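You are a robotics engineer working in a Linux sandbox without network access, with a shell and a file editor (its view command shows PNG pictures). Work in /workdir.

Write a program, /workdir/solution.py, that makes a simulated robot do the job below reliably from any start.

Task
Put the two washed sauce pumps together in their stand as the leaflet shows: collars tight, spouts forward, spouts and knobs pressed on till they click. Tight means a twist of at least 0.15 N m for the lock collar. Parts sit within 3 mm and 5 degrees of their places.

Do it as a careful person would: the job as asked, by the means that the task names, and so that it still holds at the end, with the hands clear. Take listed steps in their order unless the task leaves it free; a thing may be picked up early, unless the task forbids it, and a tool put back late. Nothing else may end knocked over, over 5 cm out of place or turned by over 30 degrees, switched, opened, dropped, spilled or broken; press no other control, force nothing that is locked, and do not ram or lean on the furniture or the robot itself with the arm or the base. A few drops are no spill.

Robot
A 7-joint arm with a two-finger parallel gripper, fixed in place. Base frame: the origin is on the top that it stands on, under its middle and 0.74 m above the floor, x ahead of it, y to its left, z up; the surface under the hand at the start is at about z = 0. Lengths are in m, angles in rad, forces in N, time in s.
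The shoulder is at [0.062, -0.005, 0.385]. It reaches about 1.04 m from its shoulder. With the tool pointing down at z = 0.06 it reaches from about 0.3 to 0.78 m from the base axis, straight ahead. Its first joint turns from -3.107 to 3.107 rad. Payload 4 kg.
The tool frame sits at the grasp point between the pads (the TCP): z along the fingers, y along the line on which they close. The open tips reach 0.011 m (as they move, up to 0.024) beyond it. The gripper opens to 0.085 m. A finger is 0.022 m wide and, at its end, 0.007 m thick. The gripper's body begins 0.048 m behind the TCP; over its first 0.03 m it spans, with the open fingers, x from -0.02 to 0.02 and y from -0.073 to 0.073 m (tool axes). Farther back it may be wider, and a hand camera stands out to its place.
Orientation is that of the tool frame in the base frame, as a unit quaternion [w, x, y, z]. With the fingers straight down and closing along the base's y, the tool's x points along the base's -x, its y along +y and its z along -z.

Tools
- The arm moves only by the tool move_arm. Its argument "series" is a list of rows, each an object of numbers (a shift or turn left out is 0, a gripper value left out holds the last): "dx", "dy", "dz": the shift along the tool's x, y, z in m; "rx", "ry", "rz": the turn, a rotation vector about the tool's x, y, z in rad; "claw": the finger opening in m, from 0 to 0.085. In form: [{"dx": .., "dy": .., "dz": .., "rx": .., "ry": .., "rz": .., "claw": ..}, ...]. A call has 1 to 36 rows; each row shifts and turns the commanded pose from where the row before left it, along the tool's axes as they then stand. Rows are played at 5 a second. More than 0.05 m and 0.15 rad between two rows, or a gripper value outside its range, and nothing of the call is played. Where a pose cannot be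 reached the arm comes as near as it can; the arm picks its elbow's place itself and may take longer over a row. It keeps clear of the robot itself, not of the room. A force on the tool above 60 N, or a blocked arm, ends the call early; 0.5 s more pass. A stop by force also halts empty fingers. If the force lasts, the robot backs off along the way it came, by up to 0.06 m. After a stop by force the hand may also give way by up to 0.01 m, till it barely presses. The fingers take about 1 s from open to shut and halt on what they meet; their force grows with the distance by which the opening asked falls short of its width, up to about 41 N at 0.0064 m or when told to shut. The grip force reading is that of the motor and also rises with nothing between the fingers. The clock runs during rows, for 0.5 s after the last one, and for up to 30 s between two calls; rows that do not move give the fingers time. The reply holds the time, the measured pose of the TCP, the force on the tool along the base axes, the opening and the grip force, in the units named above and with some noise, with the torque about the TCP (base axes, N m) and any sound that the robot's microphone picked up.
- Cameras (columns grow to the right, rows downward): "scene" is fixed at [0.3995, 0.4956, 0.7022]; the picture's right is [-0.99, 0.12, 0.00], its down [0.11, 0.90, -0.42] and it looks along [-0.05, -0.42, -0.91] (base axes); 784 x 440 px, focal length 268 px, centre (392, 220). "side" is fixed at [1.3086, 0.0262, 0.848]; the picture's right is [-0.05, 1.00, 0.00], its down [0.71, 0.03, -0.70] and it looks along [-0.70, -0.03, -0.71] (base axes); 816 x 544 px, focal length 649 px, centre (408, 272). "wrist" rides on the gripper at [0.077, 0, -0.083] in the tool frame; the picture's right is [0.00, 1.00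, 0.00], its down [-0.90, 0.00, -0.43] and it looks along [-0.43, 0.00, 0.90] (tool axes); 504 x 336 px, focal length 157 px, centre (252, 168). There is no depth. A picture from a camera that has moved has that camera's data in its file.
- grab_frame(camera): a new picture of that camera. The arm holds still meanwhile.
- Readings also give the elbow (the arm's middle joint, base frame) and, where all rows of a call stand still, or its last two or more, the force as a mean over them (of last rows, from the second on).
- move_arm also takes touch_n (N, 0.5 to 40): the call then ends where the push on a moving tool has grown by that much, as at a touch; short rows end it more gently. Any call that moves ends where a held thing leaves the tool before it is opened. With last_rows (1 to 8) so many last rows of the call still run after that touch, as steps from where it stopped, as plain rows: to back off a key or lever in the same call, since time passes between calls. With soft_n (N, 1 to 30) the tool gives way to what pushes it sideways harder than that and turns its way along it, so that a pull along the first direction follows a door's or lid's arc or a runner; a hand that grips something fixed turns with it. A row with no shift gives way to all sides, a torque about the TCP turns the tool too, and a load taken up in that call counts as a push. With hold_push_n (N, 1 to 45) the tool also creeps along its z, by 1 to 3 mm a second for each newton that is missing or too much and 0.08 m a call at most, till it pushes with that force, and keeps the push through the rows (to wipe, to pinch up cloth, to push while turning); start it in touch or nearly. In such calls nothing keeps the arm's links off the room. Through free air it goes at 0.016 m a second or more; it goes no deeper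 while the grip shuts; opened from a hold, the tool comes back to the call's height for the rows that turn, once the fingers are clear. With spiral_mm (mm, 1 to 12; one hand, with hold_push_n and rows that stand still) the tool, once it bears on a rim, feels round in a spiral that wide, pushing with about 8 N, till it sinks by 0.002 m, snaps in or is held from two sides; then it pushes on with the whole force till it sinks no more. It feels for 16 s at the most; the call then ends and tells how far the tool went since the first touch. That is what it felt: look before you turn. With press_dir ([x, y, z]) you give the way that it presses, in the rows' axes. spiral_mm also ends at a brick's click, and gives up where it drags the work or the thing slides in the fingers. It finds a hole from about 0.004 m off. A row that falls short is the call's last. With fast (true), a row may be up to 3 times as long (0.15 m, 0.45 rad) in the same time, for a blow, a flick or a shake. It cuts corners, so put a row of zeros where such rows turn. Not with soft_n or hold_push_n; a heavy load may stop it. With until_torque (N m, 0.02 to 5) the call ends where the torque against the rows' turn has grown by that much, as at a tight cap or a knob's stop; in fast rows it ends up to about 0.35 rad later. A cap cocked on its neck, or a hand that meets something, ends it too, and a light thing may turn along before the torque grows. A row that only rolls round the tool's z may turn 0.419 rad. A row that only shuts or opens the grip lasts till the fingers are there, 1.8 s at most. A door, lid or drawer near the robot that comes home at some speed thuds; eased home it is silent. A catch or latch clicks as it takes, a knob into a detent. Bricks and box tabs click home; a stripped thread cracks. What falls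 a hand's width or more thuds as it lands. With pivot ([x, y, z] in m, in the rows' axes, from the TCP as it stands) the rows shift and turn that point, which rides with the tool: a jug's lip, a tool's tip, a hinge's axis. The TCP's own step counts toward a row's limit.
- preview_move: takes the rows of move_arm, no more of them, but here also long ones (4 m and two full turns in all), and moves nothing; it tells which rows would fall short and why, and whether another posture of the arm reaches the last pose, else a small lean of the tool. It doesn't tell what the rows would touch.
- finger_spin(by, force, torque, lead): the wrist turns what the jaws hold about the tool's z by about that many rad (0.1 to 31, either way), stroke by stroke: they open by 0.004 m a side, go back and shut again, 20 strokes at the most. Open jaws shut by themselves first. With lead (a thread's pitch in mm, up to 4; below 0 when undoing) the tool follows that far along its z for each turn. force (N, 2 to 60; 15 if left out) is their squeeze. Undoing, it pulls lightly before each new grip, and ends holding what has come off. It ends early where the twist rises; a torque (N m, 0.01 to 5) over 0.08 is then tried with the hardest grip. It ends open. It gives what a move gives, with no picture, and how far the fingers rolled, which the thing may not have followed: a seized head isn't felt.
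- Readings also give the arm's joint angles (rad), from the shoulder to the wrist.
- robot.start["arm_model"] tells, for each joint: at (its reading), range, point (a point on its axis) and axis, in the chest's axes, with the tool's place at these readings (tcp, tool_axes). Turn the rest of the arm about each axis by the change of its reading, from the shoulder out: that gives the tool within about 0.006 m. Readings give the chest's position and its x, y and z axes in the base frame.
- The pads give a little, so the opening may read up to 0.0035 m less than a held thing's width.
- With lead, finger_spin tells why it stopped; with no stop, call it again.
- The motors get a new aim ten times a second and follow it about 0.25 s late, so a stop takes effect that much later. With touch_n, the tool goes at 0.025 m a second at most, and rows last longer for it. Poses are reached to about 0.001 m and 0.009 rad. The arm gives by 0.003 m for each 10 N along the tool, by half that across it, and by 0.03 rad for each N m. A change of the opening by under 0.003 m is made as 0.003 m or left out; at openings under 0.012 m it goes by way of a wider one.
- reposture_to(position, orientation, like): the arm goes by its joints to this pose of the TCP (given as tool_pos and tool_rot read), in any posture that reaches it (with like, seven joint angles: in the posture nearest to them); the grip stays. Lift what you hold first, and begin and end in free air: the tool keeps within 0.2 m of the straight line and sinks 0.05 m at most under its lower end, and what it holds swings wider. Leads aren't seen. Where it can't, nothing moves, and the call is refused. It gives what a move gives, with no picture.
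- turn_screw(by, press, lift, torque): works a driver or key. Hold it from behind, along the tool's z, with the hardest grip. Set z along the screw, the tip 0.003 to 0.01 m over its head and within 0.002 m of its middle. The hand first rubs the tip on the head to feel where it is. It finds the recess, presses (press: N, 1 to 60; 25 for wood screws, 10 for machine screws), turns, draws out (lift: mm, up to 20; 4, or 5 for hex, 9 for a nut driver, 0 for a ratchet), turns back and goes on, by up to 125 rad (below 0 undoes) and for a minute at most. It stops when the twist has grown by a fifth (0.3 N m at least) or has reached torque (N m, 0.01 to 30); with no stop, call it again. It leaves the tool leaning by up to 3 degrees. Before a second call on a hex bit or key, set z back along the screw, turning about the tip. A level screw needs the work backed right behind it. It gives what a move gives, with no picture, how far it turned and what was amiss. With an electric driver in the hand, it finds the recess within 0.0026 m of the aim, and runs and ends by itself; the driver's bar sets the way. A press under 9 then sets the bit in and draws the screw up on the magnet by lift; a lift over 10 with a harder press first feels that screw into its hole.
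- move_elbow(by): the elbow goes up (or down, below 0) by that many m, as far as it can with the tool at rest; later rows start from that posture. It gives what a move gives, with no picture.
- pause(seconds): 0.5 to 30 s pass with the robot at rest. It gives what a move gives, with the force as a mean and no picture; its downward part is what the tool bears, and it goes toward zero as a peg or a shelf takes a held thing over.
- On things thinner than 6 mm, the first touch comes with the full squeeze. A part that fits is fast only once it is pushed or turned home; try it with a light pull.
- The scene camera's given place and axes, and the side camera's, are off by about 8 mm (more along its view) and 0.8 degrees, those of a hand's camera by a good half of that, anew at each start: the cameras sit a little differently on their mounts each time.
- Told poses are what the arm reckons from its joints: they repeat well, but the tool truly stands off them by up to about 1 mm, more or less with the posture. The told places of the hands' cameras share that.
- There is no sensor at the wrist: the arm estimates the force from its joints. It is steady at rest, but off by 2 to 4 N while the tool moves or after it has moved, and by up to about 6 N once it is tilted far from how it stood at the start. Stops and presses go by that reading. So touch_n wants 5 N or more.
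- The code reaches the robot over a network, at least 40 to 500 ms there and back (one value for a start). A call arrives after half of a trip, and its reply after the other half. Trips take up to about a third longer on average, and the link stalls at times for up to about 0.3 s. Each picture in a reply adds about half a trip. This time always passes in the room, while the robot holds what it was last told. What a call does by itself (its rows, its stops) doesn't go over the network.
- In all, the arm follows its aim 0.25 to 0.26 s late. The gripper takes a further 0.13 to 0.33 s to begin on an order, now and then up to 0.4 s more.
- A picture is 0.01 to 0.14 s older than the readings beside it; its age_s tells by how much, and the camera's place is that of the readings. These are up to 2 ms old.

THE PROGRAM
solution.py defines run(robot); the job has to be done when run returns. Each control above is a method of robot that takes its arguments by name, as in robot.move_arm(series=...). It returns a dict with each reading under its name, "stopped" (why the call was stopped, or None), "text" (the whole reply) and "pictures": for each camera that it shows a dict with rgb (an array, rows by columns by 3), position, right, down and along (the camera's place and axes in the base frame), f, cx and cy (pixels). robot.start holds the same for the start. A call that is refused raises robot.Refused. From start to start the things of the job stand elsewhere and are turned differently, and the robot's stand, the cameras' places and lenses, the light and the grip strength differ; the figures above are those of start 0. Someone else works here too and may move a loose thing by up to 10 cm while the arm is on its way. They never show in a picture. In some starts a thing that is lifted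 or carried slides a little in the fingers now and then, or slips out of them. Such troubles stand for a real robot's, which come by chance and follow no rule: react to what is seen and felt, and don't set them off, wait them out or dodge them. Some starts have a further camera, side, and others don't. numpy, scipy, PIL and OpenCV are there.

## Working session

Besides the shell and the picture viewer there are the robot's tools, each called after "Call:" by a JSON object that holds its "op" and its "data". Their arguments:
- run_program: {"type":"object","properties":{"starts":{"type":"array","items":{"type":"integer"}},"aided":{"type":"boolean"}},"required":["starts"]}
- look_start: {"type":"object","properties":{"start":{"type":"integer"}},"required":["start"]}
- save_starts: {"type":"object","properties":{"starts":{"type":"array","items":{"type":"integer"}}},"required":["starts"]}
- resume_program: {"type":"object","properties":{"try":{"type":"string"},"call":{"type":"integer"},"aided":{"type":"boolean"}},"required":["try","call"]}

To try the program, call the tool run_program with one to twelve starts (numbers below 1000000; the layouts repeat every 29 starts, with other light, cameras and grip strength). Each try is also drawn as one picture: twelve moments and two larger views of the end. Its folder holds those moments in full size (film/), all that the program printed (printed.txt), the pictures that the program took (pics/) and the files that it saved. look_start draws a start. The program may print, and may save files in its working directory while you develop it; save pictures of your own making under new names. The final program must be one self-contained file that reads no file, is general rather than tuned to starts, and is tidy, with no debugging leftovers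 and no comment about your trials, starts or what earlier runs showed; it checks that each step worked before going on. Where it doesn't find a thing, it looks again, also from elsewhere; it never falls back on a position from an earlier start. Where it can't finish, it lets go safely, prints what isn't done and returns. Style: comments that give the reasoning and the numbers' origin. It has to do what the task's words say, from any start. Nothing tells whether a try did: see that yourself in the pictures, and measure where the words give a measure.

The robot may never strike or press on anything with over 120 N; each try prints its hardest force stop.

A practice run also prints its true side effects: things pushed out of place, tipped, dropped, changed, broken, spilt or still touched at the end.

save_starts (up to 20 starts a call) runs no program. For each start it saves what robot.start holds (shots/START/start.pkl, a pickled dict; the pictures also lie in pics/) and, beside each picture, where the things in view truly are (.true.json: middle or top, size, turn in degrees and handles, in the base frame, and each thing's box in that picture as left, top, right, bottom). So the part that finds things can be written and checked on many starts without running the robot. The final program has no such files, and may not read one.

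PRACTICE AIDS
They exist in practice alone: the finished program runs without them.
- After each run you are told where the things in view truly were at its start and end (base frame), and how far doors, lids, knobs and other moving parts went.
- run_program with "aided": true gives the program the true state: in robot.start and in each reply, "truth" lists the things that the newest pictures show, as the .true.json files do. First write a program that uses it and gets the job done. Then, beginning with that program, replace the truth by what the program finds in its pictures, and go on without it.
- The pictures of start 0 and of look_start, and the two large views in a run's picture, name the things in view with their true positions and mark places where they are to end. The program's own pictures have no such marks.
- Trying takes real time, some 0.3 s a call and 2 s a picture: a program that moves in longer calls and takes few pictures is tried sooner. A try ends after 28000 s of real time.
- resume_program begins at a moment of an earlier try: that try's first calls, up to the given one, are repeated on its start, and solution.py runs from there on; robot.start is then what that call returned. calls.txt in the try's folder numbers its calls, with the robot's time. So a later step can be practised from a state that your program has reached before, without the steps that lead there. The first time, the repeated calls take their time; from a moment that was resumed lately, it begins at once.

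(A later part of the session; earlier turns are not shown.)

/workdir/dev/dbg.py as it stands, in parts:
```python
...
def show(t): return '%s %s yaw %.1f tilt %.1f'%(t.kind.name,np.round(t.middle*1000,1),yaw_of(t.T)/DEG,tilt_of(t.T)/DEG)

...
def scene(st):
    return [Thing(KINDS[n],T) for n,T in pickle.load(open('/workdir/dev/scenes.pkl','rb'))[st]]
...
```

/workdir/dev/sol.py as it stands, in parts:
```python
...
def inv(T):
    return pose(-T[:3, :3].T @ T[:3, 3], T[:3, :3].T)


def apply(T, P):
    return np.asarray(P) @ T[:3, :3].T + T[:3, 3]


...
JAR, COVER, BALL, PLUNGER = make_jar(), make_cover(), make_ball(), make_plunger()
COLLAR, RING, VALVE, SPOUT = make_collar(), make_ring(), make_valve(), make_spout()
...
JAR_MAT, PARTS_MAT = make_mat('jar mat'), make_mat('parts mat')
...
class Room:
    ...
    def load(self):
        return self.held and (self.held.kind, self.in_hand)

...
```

```bash
cd /workdir && cat src/k_job.py; cat dev/t8.py dev/collect.py dev/dbg.py build.py
```

```text
# ---------------------------------------------------------------------------
# The job, in the leaflet's order.
# ---------------------------------------------------------------------------

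NECK, NIPPLE = -17, 32
# How each part sits, in mm in the frame of the cover: x, the height of its foot, from how far
# above that it can touch what is there already, and its play to each side.
FITTINGS = {
    JAR: (0, -18, 39, 2.5),
    COVER: (0, 0, 90, 1.5),
    # No finger fits into the bore: the ball is let go in its mouth, and runs down to its seat.
    BALL: (NECK, 108, 2, 3.0),
    PLUNGER: (NECK, 28, 82, 0.8),
    COLLAR: (NECK, 101, 64, 1.0),
    RING: (NECK, 115, 50, 0.8),
    RED_KNOB: (NECK, 157, 8, 0.8),
    YELLOW_KNOB: (NECK, 157, 8, 0.8),
    VALVE: (NIPPLE, 94, 8, 1.0),
    SPOUT: (NIPPLE, 95, 21, 0.8),
}
ON_THE_ROD = (COLLAR, RING, RED_KNOB, YELLOW_KNOB)
# The collar goes down by this much on its thread, whose pitch is 2.5 mm.
THREAD = 4 * MM
# Push fits take up to 45 N. The robot stops by itself at 60 N.
PUSHES = (32, 45, 52)
# A grip that costs more than this is left for two easier ones, with a rest in between.
TOO_AWKWARD = 11


class Pump:
    """One bay of the stand, and the parts that are mounted in it."""

    def __init__(self, room, stand, y, knob):
        self.room, self.stand, self.knob = room, stand, knob
        self.bay = flat(0, y, 8 * MM)
        self.parts, self.offsets, self.done = {}, {}, set()

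    def place(self, kind):
        x, z, entry, play = np.array(FITTINGS[kind]) * MM
        if kind is JAR:
            return Place(self.stand, self.bay, entry, play)
        if kind is COVER:
            jar = self.parts[JAR]
            forward = np.pi * (jar.T[:3, 0] @ self.stand.T[:3, 0] < 0)
            return Place(jar, flat(0, 0, -FITTINGS[JAR][1] * MM, forward), entry, play)
        return Place(self.parts[COVER], flat(x, 0, z), entry, play,
                     self.parts[PLUNGER] if kind in ON_THE_ROD else None)

    def measure(self):
        """Look at the pump after it was touched, which may have shifted it in its bay."""
        room = self.room
        views = [room.snap()]
        point = apply(self.stand.T @ self.bay, EZ * 0.12)
        with contextlib.suppress(Trouble):
            views.append(room.look_at(point, 0.19, self.stand.T[:3, :3] @ (EZ + 0.5 * EX), views,
                                      self.parts.get(COVER)))
        base = self.parts.get(COVER) or self.parts.get(JAR)
        if base:
            fit(base, views, room.others(), spread(3, 0.5, 0.2, 3), COARSE)
        for kind, offset in self.offsets.items():
            self.parts[kind].T = base.T @ offset
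        if PLUNGER in self.parts:
            fit(self.parts[PLUNGER], views, room.others(), spread(0.4, 0.3, 0.7, 1))
        return views

    def accept(self, thing, offset):
        thing.mounted, self.parts[thing.kind] = True, thing
        if thing.kind is COVER:
            self.offsets[JAR] = inv(thing.T) @ self.parts[JAR].T
        elif thing.kind is not JAR:
            self.offsets[thing.kind] = offset
            thing.T = self.parts[COVER].T @ offset

    def bring(self, kind):
        """Take a loose part of that kind to its place; by way of a rest if no one grip does it."""
        room, place = self.room, self.place(kind)
        if not room.loose(kind):
            hunt(room, kind)
        thing = min(room.loose(kind), key=lambda t: t.failures + norm(t.middle - place.T[:3, 3]))
        thing.failures += 1
        for _ in range(4):
            inspect(room, thing)
            direct = plans(room, thing, [place], firm=kind is SPOUT)
            first = next(direct, None)
            choices = [itertools.chain([first], direct)] if first else []
            by_rest = self.resting_plans(thing, place)
            choices.insert(1 if first and first.cost < TOO_AWKWARD else 0, by_rest)
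            plan = next(filter(None, (reach_for(room, some) for some in choices)), None)
            if plan is None:
                raise Trouble(f'no grip on the {kind.name} was found')
            take(room, thing, plan)
            there = plan.place.host is place.host and gap(plan.place.T, place.T)[0] < MM
            there = there and (kind is not SPOUT or (plan.hold is kind.holds[0]
                                                     and gap(plan.place.T, place.T)[1] < DEG))
            set_down(room, plan.place, plan.release, PUSHES if there and kind is SPOUT else ())
            if there:
                return thing
            thing.failures = 0
        raise Trouble(f'the {kind.name} could not be turned the right way up')

    def resting_plans(self, thing, place):
        """Ways to a rest from which the part is easier to take: upright if it can be."""
        room, kind = self.room, thing.kind
        if kind is SPOUT:
            askew = vacant(room, thing, [place.after(turn(EZ, spin)) for spin in SPINS])
            yield from itertools.islice(plans(room, thing, askew + peg_places(room, thing)), 8)
        for down in kind.rests + kind.falls:
            places = open_places(room, thing, down)
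            if places:
                yield from itertools.islice(plans(room, thing, places), 4)

    def mount(self, kind):
        """Put a part in its place, and see that it is there."""
        room, place = self.room, self.place(kind)
        thing = self.bring(kind)
        if kind is BALL:
            return self.check_ball(thing)
        clicked = room.arm.clicked
        views = self.measure()
        others = room.others(thing)
        fit(thing, views, others, spread(2, 3, 2, 3), COARSE)
        likely = min((place.T @ like for like in likenesses(kind)), key=lambda T: gap(T, thing.T)[1])
        off, askew = norm(thing.middle - apply(likely, kind.middle)), gap(thing.T, likely)[1]
        seen = belief(thing, views, others) > 0.25
        # Small parts show their lean poorly, but can't lean much without standing high.
        if not clicked and not (seen and off < 4 * MM and askew < max(4 * DEG, 4 * MM / kind.radius)):
            if not seen:
                room.lose(thing)
            raise Trouble(f'the {kind.name} does not sit in its place')
        self.accept(thing, place.offset)
        if kind is SPOUT and clicked:
            self.done.add('spout pressed on')
        if kind is self.knob and clicked:
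            self.done.add('knob pressed on')

    def check_ball(self, ball):
        """The ball is in if it isn't seen anywhere round the pump."""
        room = self.room
        room.things.remove(ball)
        views = self.measure()
        stray = find_near(room, BALL, ball.middle, views, 0.16)
        if stray and norm((stray.middle - ball.middle)[:2]) > 10 * MM:
            room.things.append(stray)
            raise Trouble('the ball missed the bore')
        room.things.append(ball)
        self.accept(ball, flat(NECK * MM, 0, 4 * MM))

    def come_over(self, height, opening):
        """Go to just above an upright pose on the pump's axis, with the fingers' tips at that
        height in the cover's frame; gives the pose."""
        room = self.room
        point = apply(self.parts[COVER].T, (NECK * MM, 0, height))
        tools = [pose(point, rot(spin * EZ) @ DOWN) for spin in SPINS]
        start = room.arm.chart()
        for tool in sorted(tools, key=lambda T: strain(T) + 0.3 * travel_cost(start, T))[:8]:
            way = room.way_to(backed(tool, BACK_OFF), opening)
            if way and room.arm.can_follow(way + [tool]):
                room.arm.follow(way, opening)
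                return tool
        raise Trouble('the hand could not get over the pump')

    def collar_height(self, views):
        """How far the collar stands above where it is tight."""
        collar, cover = self.parts[COLLAR], self.parts[COVER]
        fit(collar, views, self.room.others(), spread(0.5, 3, 0.5, 1), COARSE)
        return (inv(cover.T) @ collar.T)[2, 3] - FITTINGS[COLLAR][1] * MM + THREAD

    def tighten(self):
        """Screw the collar down with twice the twist that counts as tight."""
        room, arm, width = self.room, self.room.arm, COLLAR.holds[0][2]
        # The tips stay 5 mm above the collar's foot, and so clear of the nipple as they go round.
        tool = self.come_over(self.offsets[COLLAR][2, 3] + 5 * MM + tip_reach(width), width + 16 * MM)
        close_on(room, tool, width)
        for _ in range(2):
            arm.read(arm.robot.finger_spin(by=15, force=20, torque=0.35, lead=2.5))
            if arm.stop:
                break
        tight = 'rose to the torque' in arm.stop
        left_at = arm.T
        arm.follow([backed(arm.T, BACK_OFF + 0.01)], stride=0.02)
        high = self.collar_height(self.measure())
        self.offsets[COLLAR] = flat(NECK * MM, 0, FITTINGS[COLLAR][1] * MM - THREAD + max(high, 0) * (high > 2 * MM))
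        if tight and high > 2 * MM:
            # It has jammed before its seat: back it off by a turn, to start the thread anew.
            close_on(room, self.come_over((inv(self.parts[COVER].T) @ left_at)[2, 3], width + 16 * MM), width)
            arm.read(arm.robot.finger_spin(by=-6, force=30, lead=-2.5))
            arm.jaws(width + 16 * MM)
            arm.follow([backed(arm.T, BACK_OFF + 0.01)], stride=0.02)
        if not tight or high > 2 * MM:
            raise Trouble('the collar is not tight on its seat')

    def centre(self):
        """Screwing and pressing drag the pump about in its bay. Slide it back to the middle."""
        room, arm, cover = self.room, self.room.arm, self.parts[COVER]
        home = Place(self.stand, self.bay @ up(-FITTINGS[JAR][1] * MM))
        for _ in range(2):
            goal = shifted(home.T, EZ * (cover.T[2, 3] - home.T[2, 3]))
            if norm((goal - cover.T)[:2, 3]) < 1.5 * MM and abs(wrap(yaw_of(goal) - yaw_of(cover.T))) < 2 * DEG:
                return
            plan = reach_for(room, plans(room, cover, [Place(cover, np.eye(4), -HOVER)], firm=True, lift=0))
            if plan is None:
                return
            close_on(room, plan.tool, plan.hold[2])
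            motion = flat(*goal[:3, 3], yaw_of(goal)) @ inv(flat(*cover.T[:3, 3], yaw_of(cover.T)))
            target = motion @ plan.tool
            # The jar lags by its play under the cover: go a little beyond, and come back.
            beyond = shifted(target, unit((goal - cover.T)[:3, 3]) * 0.7 * MM)
            arm.play([blend(arm.T, beyond, 0.5), beyond, beyond, target])
            arm.settle(target)
            arm.jaws(plan.opening)
            arm.follow([backed(arm.T, BACK_OFF)], stride=0.02)
            cover.T = goal
            self.measure()

    def press_knob(self):
        """The knob takes more force than the pads hold by friction, so the shut tips push it."""
        arm = self.room.arm
        top = self.offsets[self.knob][2, 3] + self.knob.points[:, 2].max()
        tool = self.come_over(top + tip_reach(0), 0.0)
        arm.clicked = False
        arm.follow([backed(tool, 8 * MM)], stride=0.02)
        arm.settle(backed(tool, 5 * MM))
        if arm.feel(backed(tool, -6 * MM), 7):
            arm.press(PUSHES)
        arm.follow([backed(tool, BACK_OFF)], stride=0.02)
        if not arm.clicked:
            raise Trouble('the knob did not click')

    def press_spout(self):
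        """For a spout that did not click when it was put on: grip it again, and push."""
        room, spout = self.room, self.parts[SPOUT]
        plan = reach_for(room, plans(room, spout, [Place(spout, np.eye(4), -HOVER)], firm=True, lift=0))
        if plan is None:
            raise Trouble('no grip on the spout was found')
        close_on(room, plan.tool, plan.hold[2])
        room.arm.clicked = False
        room.arm.press(PUSHES)
        room.arm.jaws(plan.opening)
        room.arm.follow([backed(room.arm.T, BACK_OFF)], stride=0.02)
        if not room.arm.clicked:
            raise Trouble('the spout did not click')

    def steps(self):
        """The leaflet's pictures 2 to 10, each as named steps."""
        def mounting(kind):
            return f'{kind.name} in place', functools.partial(self.mount, kind)

        return [[mounting(JAR)], [mounting(COVER)], [mounting(BALL)], [mounting(PLUNGER)],
                [mounting(COLLAR), ('collar tight', self.tighten), ('centred', self.centre)],
                [mounting(RING)], [mounting(self.knob), ('knob pressed on', self.press_knob)],
                [mounting(VALVE)], [mounting(SPOUT), ('spout pressed on', self.press_spout)],
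                [('centred at the end', self.centre)]]


def recover(room, trouble):
    """Leave the hand empty, and out from between things."""
    arm = room.arm
    if room.held and not isinstance(trouble, Slipped):
        try:
            put_aside(room)
        except Trouble as more:
            trouble = more
    if room.held and not isinstance(trouble, Slipped):
        # No way back: lower it to whatever is beneath.
        with contextlib.suppress(Trouble):
            arm.feel(shifted(arm.T, -EZ * arm.T[2, 3]), 7)
    if room.held:
        thing, room.held = room.held, None
        thing.T = arm.T @ room.in_hand
        room.lose(thing)
        arm.jaws(min(room.hold[2] + 12 * MM, 0.085))
    with contextlib.suppress(Trouble):
        for _ in range(4):
            if room.obstacles().hand_room(arm.T, arm.width) < 10 * MM:
                arm.follow([backed(arm.T, 0.03)], stride=0.02)


def persevere(room, action, tries):
    """Carry out a step, and after trouble start it anew. Gives the last trouble if it never worked."""
    for _ in range(tries):
        try:
            action()
            return None
        except (Trouble, room.arm.robot.Refused) as trouble:
            print(f'trying again: {trouble}')
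            recover(room, trouble)
            last = trouble
    return last


def assemble(room, pumps):
    """Do each picture of the leaflet for both pumps. Gives what is left undone."""
    steps = [(pump, *step) for picture in zip(*(pump.steps() for pump in pumps))
             for pump, some in zip(pumps, picture) for step in some]
    for number, (pump, name, action) in enumerate(steps):
        trouble = None if name in pump.done else persevere(room, action, 7)
        if trouble:
            return [f'{name} ({pump.knob.name} pump)' for pump, name, _ in steps[number:]], trouble
        pump.done.add(name)
    return [], None


def run(robot):
    room = Room(robot)
    try:
        stand, ketchup = survey(room)
        undone, trouble = assemble(room, [Pump(room, stand, ketchup, RED_KNOB),
                                          Pump(room, stand, -ketchup, YELLOW_KNOB)])
    except (Trouble, robot.Refused) as stopped_by:
        undone, trouble = ['all steps'], stopped_by
    with contextlib.suppress(Trouble, robot.Refused):
        room.arm.follow(chart_line(room.arm.chart(), np.r_[room.arm.chart()[:2], 0.36, room.arm.chart()[3:]]), 0.085)
    if undone:
        print(f'Stopped, as {trouble}. Not done: {", ".join(undone)}.')
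    else:
        print('Both pumps are assembled.')
from dbg import *
import time,sys,types
def fake(st):
    room=Room.__new__(Room); room.things=scene(st); room.held=None; room.floor=0; room.views=[]
    room.arm=types.SimpleNamespace(T=pose((0.45,0,0.3),rot(np.pi*EZ)@DOWN),width=0.085)
    return room
def desc(p): 
    h=[h is p.hold for h in p.kind.holds].index(True)
    return '%.1f h%d %d/%d g%d/%d'%(p.cost,h,np.arccos(-p.tool[2,2])/DEG+.5,np.arccos(-(p.place.T@inv(p.part)@p.tool)[2,2])/DEG+.5,round((p.opening-p.hold[2])*500),round((p.release-p.hold[2])*500))
for st in map(int,sys.argv[1:]):
    room=fake(st); stand=room.things[0]; out=[]
    for t in room.things: square_up(t) if t.kind in KIT else 0
    pumps=[Pump(room,stand,-0.0488,RED_KNOB),Pump(room,stand,0.0488,YELLOW_KNOB)]; T0=time.time()
    for kind0 in (JAR,COVER,BALL,PLUNGER,COLLAR,RING,None,VALVE,SPOUT):
        for pump in pumps:
            kind=kind0 or pump.knob; place=pump.place(kind)
            if not room.loose(kind): out.append('no '+kind.name); continue
            thing=min(room.loose(kind),key=lambda t:norm(t.middle-place.T[:3,3])); o=''; t0=time.time(); where=np.round(apply(inv(stand.T),thing.middle)[:2]*100).astype(int); tl=tilt_of(thing.T)/DEG
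            p=next(plans(room,thing,[place],firm=kind is SPOUT),None)
            if p: p.kind=kind
            if p is None or p.cost>6:
                o=' %s %s t%d: %s'%(kind.name,where,tl,desc(p) if p else None)
            if p is None or p.cost>TOO_AWKWARD:
                q=next(pump.resting_plans(thing,place),None)
                if q:
                    q.kind=kind; thing.T=q.place.T; p=next(plans(room,thing,[place],firm=kind is SPOUT),None)
                    if p: p.kind=kind
                    o+=' -> %s %s -> %s'%(q.place.host.kind.name,desc(q),desc(p) if p else 'NONE')
                else: o+=' -> NO REST'
            if o: out.append(o+' %.0fs'%(time.time()-t0))
            thing.T=place.T; pump.accept(thing,place.offset if kind is not BALL else flat(-0.017,0,0.004))
    print(st,'%.0fs'%(time.time()-T0),'\n   '.join(out))

import pickle,time
class Spy:
    def __init__(s,r): s.r=r; s.log=[]; s.start=r.start; s.Refused=r.Refused
    def __getattr__(s,n):
        def f(**k):
            out=getattr(s.r,n)(**k); s.log.append((n,k,out)); return out
        return f
def run(robot):
    robot=Spy(robot); t0=time.time()
    room=Room(robot)
    try: survey(room)
    finally: pickle.dump((robot.start,robot.log),open('log.pkl','wb'))
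    print('%.0f s'%(time.time()-t0),len(room.views),[k.name for k in missing_parts(room)])
from sol import *
from vlib import montage,truth,load_start
import pickle,glob,json
from PIL import Image
def crop(v,things=(),X=None,rad=0.06,out=300,others=(),hand_too=False):
    h_,w_=v.image.shape[:2]
    if X is None: s=out/h_; o0=np.zeros(2); size=(int(w_*s),out)
    else:
        u=v.project(np.array(X)); h=rad*v.f/max(apply(inv(v.T),X)[2],0.02); s=out/(2*h); o0=u-h; size=(out,out)
    src=v.image*(0.5+0.5*v.clear()[...,None]) if hand_too else v.image
    im=cv2.warpAffine(src,np.array([[s,0,-o0[0]*s],[0,s,-o0[1]*s]]),size,flags=cv2.INTER_CUBIC).clip(0,255).astype(np.uint8)
    for t in things:
        for tr in traces(t,[v],others):
            tr.locate()
            for p in (tr.pixels-o0)*s: cv2.circle(im,(int(p[0]*16),int(p[1]*16)),12,(255,0,255),-1,cv2.LINE_AA,4)
    return im
def tpose(st): return pose(st['tool_pos'],Rotation.from_quat(np.roll(st['tool_rot'],-1)).as_matrix())
def old_views(run,mount):
    S=pickle.load(open(f'/workdir/runs/{run}/shots.pkl','rb'))
    return [View(s['pictures']['wrist'],mount,tpose(s['state']),s['state']['gripper_width']) if 'wrist' in s['pictures'] else None for s in S],S
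def show(t): return '%s %s yaw %.1f tilt %.1f'%(t.kind.name,np.round(t.middle*1000,1),yaw_of(t.T)/DEG,tilt_of(t.T)/DEG)

def survey_log(run,mount=None):
    """views of a Spy log"""
    s,l=pickle.load(open(f'/workdir/runs/{run}/log.pkl','rb'))
    mount=np.zeros(6) if mount is None else mount
    st=s; V=[]; tr=[]
    for n,k,o in l:
        if 'tool_pos' in o and n!='preview_move': st=o
        if n=='grab_frame' and 'wrist' in o['pictures']:
            V.append(View(o['pictures']['wrist'],mount,tpose(st),st['gripper_width'])); tr.append(o.get('truth'))
    return s,V,tr
KINDS={k.name:k for k in list(KIT)+[STAND,LEAFLET,PEDESTAL,JAR_MAT,PARTS_MAT]}
def scene(st):
    return [Thing(KINDS[n],T) for n,T in pickle.load(open('/workdir/dev/scenes.pkl','rb'))[st]]
np.set_printoptions(suppress=True,linewidth=200)
import glob,sys
src=''.join(open(f).read() for f in sorted(glob.glob('/workdir/src/*.py')))
open('/workdir/dev/sol.py','w').write(src)
if len(sys.argv)>1:
    open('/workdir/solution.py','w').write(src if sys.argv[1]=='final' else "import sys\nsys.path.insert(0,'/workdir/dev')\n"+src+open('/workdir/dev/'+sys.argv[1]+'.py').read())
```

```bash
cd /workdir && sed -i 's/np.arccos(-p.tool\[2,2\])/np.arccos(np.clip(-p.tool[2,2],-1,1))/; s/np.arccos(-(p.place.T@inv(p.part)@p.tool)\[2,2\])/np.arccos(np.clip(-(p.place.T@inv(p.part)@p.tool)[2,2],-1,1))/' dev/t8.py && python3 build.py && cd dev && (timeout 550 python3 t8.py 0 1 2 3 4 5 6 > /tmp/t8a.txt 2>&1 & timeout 550 python3 t8.py 7 8 9 10 11 12 23 > /tmp/t8b.txt 2>&1; wait); cat /tmp/t8a.txt /tmp/t8b.txt
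```

```text
0 14s  valve [18 26] t1: None -> NO REST 4s
    valve [18 26] t172: None -> NO REST 0s
    spout [-2 50] t100: None -> NO REST 1s
1 40s  ball [-15  27] t0: None -> NO REST 3s
    valve [-1 12] t0: None -> parts mat 1.9 h0 15/15 g11/6 -> NONE 17s
    valve [19 18] t0: None -> parts mat 0.0 h0 0/0 g11/6 -> NONE 11s
    spout [18 32] t102: None -> cover 12.5 h1 45/60 g7/6 -> 0.0 h0 0/0 g11/6 5s
    spout [ 1 44] t109: None -> cover 9.7 h1 34/75 g11/6 -> 0.0 h0 0/0 g11/6 1s
2 38s  jar [ 10 -41] t6: 9.5 h1 39/45 g11/6 1s
    jar [ -6 -42] t8: 9.2 h1 37/45 g11/6 0s
    valve [-3 12] t0: None -> parts mat 1.9 h0 15/15 g11/6 -> NONE 18s
    valve [17  7] t0: None -> parts mat 0.0 h0 0/0 g11/6 -> NONE 12s
    spout [ 4 37] t104: None -> cover 8.1 h1 59/45 g11/6 -> 1.7 h0 15/15 g11/6 1s
    spout [-14  46] t104: None -> cover 8.6 h1 45/60 g11/6 -> 0.5 h0 15/15 g11/6 1s
3 24s  cover [-17 -43] t75: None -> jar mat 9.7 h1 35/75 g11/6 -> 2.1 h1 15/15 g11/6 0s
    valve [10 -3] t0: None -> parts mat 0.9 h0 15/15 g11/6 -> NONE 12s
    valve [-9 32] t0: None -> NO REST 8s
    spout [-2 45] t105: None -> cover 8.8 h1 46/60 g11/6 -> 0.4 h0 15/15 g11/6 1s
4 14s  ring [-9 33] t0: 6.4 h0 45/45 g11/6 1s
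    valve [11  4] t1: None -> parts mat 0.8 h0 14/15 g11/6 -> NONE 10s
    valve [16 37] t89: None -> parts mat 0.5 h0 0/0 g11/6 -> NONE 1s
    spout [ 4 46] t103: None -> cover 9.0 h1 44/60 g11/6 -> 1.5 h0 15/15 g11/6 1s
5 35s  cover [  3 -44] t0: 12.1 h1 45/45 g7/6 -> jar mat 6.6 h1 45/45 g11/6 -> 3.7 h0 30/30 g11/6 0s
    ball [-13  22] t0: None -> NO REST 11s
    valve [10  4] t0: None -> parts mat 0.9 h0 15/15 g11/6 -> NONE 12s
    valve [-21  38] t0: None -> parts mat 2.8 h0 30/30 g11/6 -> NONE 5s
    spout [15  6] t107: None -> parts mat 3.1 h1 3/1 g11/6 -> NONE 3s
    spout [14 48] t105: None -> cover 9.3 h1 48/60 g11/6 -> 1.5 h0 15/15 g11/6 1s
6 13s  valve [16 -2] t0: None -> parts mat 0.0 h0 0/0 g11/6 -> NONE 8s
    valve [-4 10] t89: None -> NO REST 1s
    spout [10 43] t103: None -> cover 9.8 h1 43/60 g11/6 -> 0.4 h0 15/15 g11/6 1s
7 31s  valve [-13  -1] t0: None -> parts mat 0.0 h0 0/0 g11/6 -> NONE 13s
    valve [-13   6] t0: None -> parts mat 0.2 h0 1/0 g11/6 -> NONE 13s
    spout [ 8 44] t105: None -> cover 9.7 h1 46/60 g11/6 -> 0.4 h0 15/15 g11/6 1s
8 9s  cover [-18 -40] t84: None -> jar mat 7.3 h1 39/60 g11/6 -> 0.3 h0 0/0 g11/6 2s
    collar [-1 25] t178: None -> jar mat 4.8 h0 45/45 g11/6 -> 4.0 h0 47/45 g11/6 2s
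    valve [14 40] t2: None -> NO REST 2s
    valve [14 40] t89: None -> parts mat 4.1 h0 30/30 g11/6 -> NONE 1s
    spout [-7 40] t106: None -> cover 9.1 h1 34/75 g11/6 -> 2.1 h0 0/0 g11/6 1s
    spout [ 3 43] t106: None -> parts mat 3.7 h1 18/19 g11/6 -> NONE 1s
9 32s  jar [  5 -42] t0: None -> jar mat 10.9 h2 60/60 g11/6 -> 2.5 h6 30/30 g11/6 1s
    valve [ 1 11] t1: None -> parts mat 0.9 h0 16/15 g11/6 -> NONE 18s
    valve [ 7 42] t0: None -> parts mat 0.0 h0 0/0 g11/6 -> NONE 10s
    spout [-13  43] t110: None -> cover 9.8 h1 36/75 g11/6 -> 0.0 h0 0/0 g11/6 1s
10 19s  ring [-16  14] t89: None -> parts mat 0.5 h0 15/15 g11/6 -> NONE 9s
    valve [18 24] t90: None -> NO REST 1s
    valve [18 24] t0: None -> parts mat 0.0 h0 1/0 g11/6 -> NONE 8s
    spout [-11  43] t107: None -> cover 10.7 h1 49/60 g7/6 -> 1.5 h0 15/15 g11/6 1s
11 20s  cover [ 15 -36] t0: 10.1 h1 45/45 g11/6 0s
    collar [-1 25] t178: None -> parts mat 5.2 h0 44/45 g11/6 -> 4.3 h0 33/60 g11/6 3s
    valve [15  0] t0: None -> parts mat 0.0 h0 1/0 g11/6 -> NONE 8s
    valve [12 46] t0: None -> parts mat 0.0 h0 0/0 g11/6 -> NONE 7s
    spout [-5 36] t104: None -> parts mat 3.1 h1 10/1 g11/6 -> NONE 1s
    spout [-29  24] t106: None -> cover 9.2 h1 48/60 g11/6 -> 1.5 h0 15/15 g11/6 1s
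12 11s  valve [ 3 12] t89: None -> parts mat 2.7 h0 16/15 g11/6 -> NONE 1s
    valve [16 11] t0: None -> parts mat 0.0 h0 1/0 g11/6 -> NONE 9s
   no spout
23 15s  valve [ 5 41] t0: None -> parts mat 1.8 h0 15/15 g11/6 -> NONE 6s
    valve [13 41] t0: None -> parts mat 2.8 h0 30/30 g11/6 -> NONE 6s
    spout [-3 48] t105: None -> parts mat 4.2 h1 22/19 g11/6 -> NONE 1s
    spout [12 49] t107: None -> parts mat 8.4 h1 35/31 g4/6 -> NONE 1s
```

```bash
cd /workdir/dev && cat t6.py && cat > t9.py <<'EOF'
from dbg import *
import sys
for st in (0,1,5,8,10):
    S=scene(st); stand=S[0]; mat=[t for t in S if t.kind is PARTS_MAT][0]
    for t in S:
        if t.kind in (BALL,VALVE): print(st,show(t),np.round(apply(inv(mat.T),t.middle)*1000,1))
    for n in json.load(open(glob.glob(f'/workdir/shots/{st}/pics/*scene.true.json')[0])).get('things',[]) if 0 else []: pass
EOF
python3 t9.py; grep -n "def truth" -A12 vlib.py
```

```text
from dbg import *
import time,sys,os
np.set_printoptions(suppress=True,linewidth=200)
NAMES={'sauce jar':JAR,'pump cover':COVER,'valve ball':BALL,'pump plunger':PLUNGER,'lock collar':COLLAR,'portion ring':RING,'outlet valve':VALVE,'sauce spout':SPOUT,'ketchup knob':RED_KNOB,'mustard knob':YELLOW_KNOB}
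SC={}
for st in map(int,sys.argv[2:]):
    mount=np.zeros(6)
    s,A,tr=survey_log(sorted(glob.glob('/workdir/runs/01[789]_start%d'%st))[-1].split('/')[-1],mount); V=A[:10]
    TR={(t['name'],tuple(t['centre'])):t for T in tr for t in T}
    frame,share=find_bench(V)
    fx=find_fixtures(V,frame,mount)+[Thing(PEDESTAL,np.eye(4))]
    P=find_parts(Sweep(V,fx[0].T,*BENCH,0.003),fx,KIT); m0=mount.copy(); n0=[k.name for k in KIT if sum(t.kind is k for t in P)<KIT[k]]
    level=fx[:3]+[t for t in P if t.kind in (COLLAR,RING) and tilt_of(t.T)<DEG]
    for t in level: t.views=A[:15]
    calibrate(mount,level,fx+P,COARSE+(1.5,1.5))
    if len(A)>15: P+=find_parts(Sweep(A[15:],fx[0].T,*BENCH,0.003),fx+P,{k:KIT[k]-sum(t.kind is k for t in P) for k in KIT if k.name in n0})
    E=[];o=''
    for t in P:
        refine(t,A,fx+P); b=belief(t,A,fx+P)
        name=[n for n in NAMES if NAMES[n] is t.kind][0]
        d=[(t.middle-np.array(k[1]))*1000 for k in TR if k[0]==name]
        d=min(d,key=norm) if d else None
        if d is not None and norm(d)<15: E.append(d)
        if b<0.47 or tilt_of(t.T)>15*DEG or t.kind.name in n0 or ((d is None or norm(d)>4) and t.kind not in (SPOUT,YELLOW_KNOB)): o+=' | %s %d %s down %s'%(t.kind.name,100*b,None if d is None or norm(d)>15 else np.round(d),np.round(-t.T[2,:3],2))
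    print(st,len(P),n0,'dm',np.round((mount-m0)[:3]*1000,1),'yaw %.1f'%(yaw_of(fx[0].T)/DEG),'err',np.round(np.median(E,0),1),np.round(np.std(E,0),1),o)
    SC[st]=[(t.kind.name,t.T) for t in fx+P]
pickle.dump(SC,open(sys.argv[1],'wb'))
0 ball [514.4 447.8   8.6] yaw -180.0 tilt 0.0 [-295.9   73.6    8.6]
0 ball [503.8 221.5  16. ] yaw -180.0 tilt 0.0 [-143.5  -94.1   16. ]
0 valve [804.   72.2  12.1] yaw -31.0 tilt 1.1 [174.5  12.4  12.1]
0 valve [804.4  73.1   0.8] yaw -49.1 tilt 172.5 [174.1  13.3   0.8]
1 ball [591.8  95.3   8. ] yaw -180.0 tilt 0.0 [  90.8 -208.6    8. ]
1 ball [252.8  82.9   8. ] yaw -180.0 tilt 0.0 [-159.    20.8    8. ]
1 valve [553.2 258.1  11.9] yaw -51.4 tilt 0.1 [177.8 -65.7  11.9]
1 valve [459.7  77.6  11.2] yaw 35.5 tilt 1.0 [ -15.6 -128.4   11.2]
5 ball [538.4  90.8   8.6] yaw -180.0 tilt 0.0 [  47.6 -126.9    8.6]
5 ball [340.   22.5  16. ] yaw -180.0 tilt 0.0 [-141.   -34.8   16. ]
5 valve [164.2  80.8  11. ] yaw 85.3 tilt 0.0 [-224.1  130.7   11. ]
5 valve [622.2  60.2  11.2] yaw 95.4 tilt 0.9 [  85.1 -207.8   11.2]
8 ball [ 633.5 -112.7    8. ] yaw -180.0 tilt 0.0 [ 133.  -191.9    8. ]
8 ball [908.6 113.2   7.9] yaw -180.0 tilt 0.0 [168.1 162.3   7.9]
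8 valve [869.9 130.3  11. ] yaw -48.8 tilt 2.1 [128.6 147.1  11. ]
8 valve [873.4 128.9   6.4] yaw -22.7 tilt 90.0 [132.1 148.6   6.4]
10 ball [239.8 286.    7.7] yaw -180.0 tilt 0.0 [-24.4 171.7   7.7]
10 ball [559.8 254.3   8. ] yaw -180.0 tilt 0.0 [179.6 -76.8   8. ]
10 valve [504.1 298.8  10.8] yaw 173.5 tilt 0.9 [171.6  -5.9  10.8]
10 valve [504.4 297.2   6.4] yaw 119.9 tilt 90.0 [170.7  -7.3   6.4]
4:def truth(s):
5-    T={}
6-    for c in ['scene','side','wrist']:
7-        for t in json.load(open(f'/workdir/shots/{s}/pics/000_{c}.true.json'))['things']:
8-            T[(t['name'],tuple(t['centre']))]=t
9-    return list(T.values())
10-def camR(p): return np.array([p['right'],p['down'],p['along']]).T
11-def ray(p,u,v): return camR(p)@np.array([(u-p['cx'])/p['f'],(v-p['cy'])/p['f'],1])
12-def onz(p,u,v,z=0):
13-    d=ray(p,u,v); o=np.array(p['position']); return o+d*(z-o[2])/d[2]
14-def proj(p,X):
15-    c=(np.atleast_2d(X)-p['position'])@camR(p); return np.c_[p['cx']+p['f']*c[:,0]/c[:,2],p['cy']+p['f']*c[:,1]/c[:,2]]
16-def montage(ims,cols,path,scale=1,labels=None):
```

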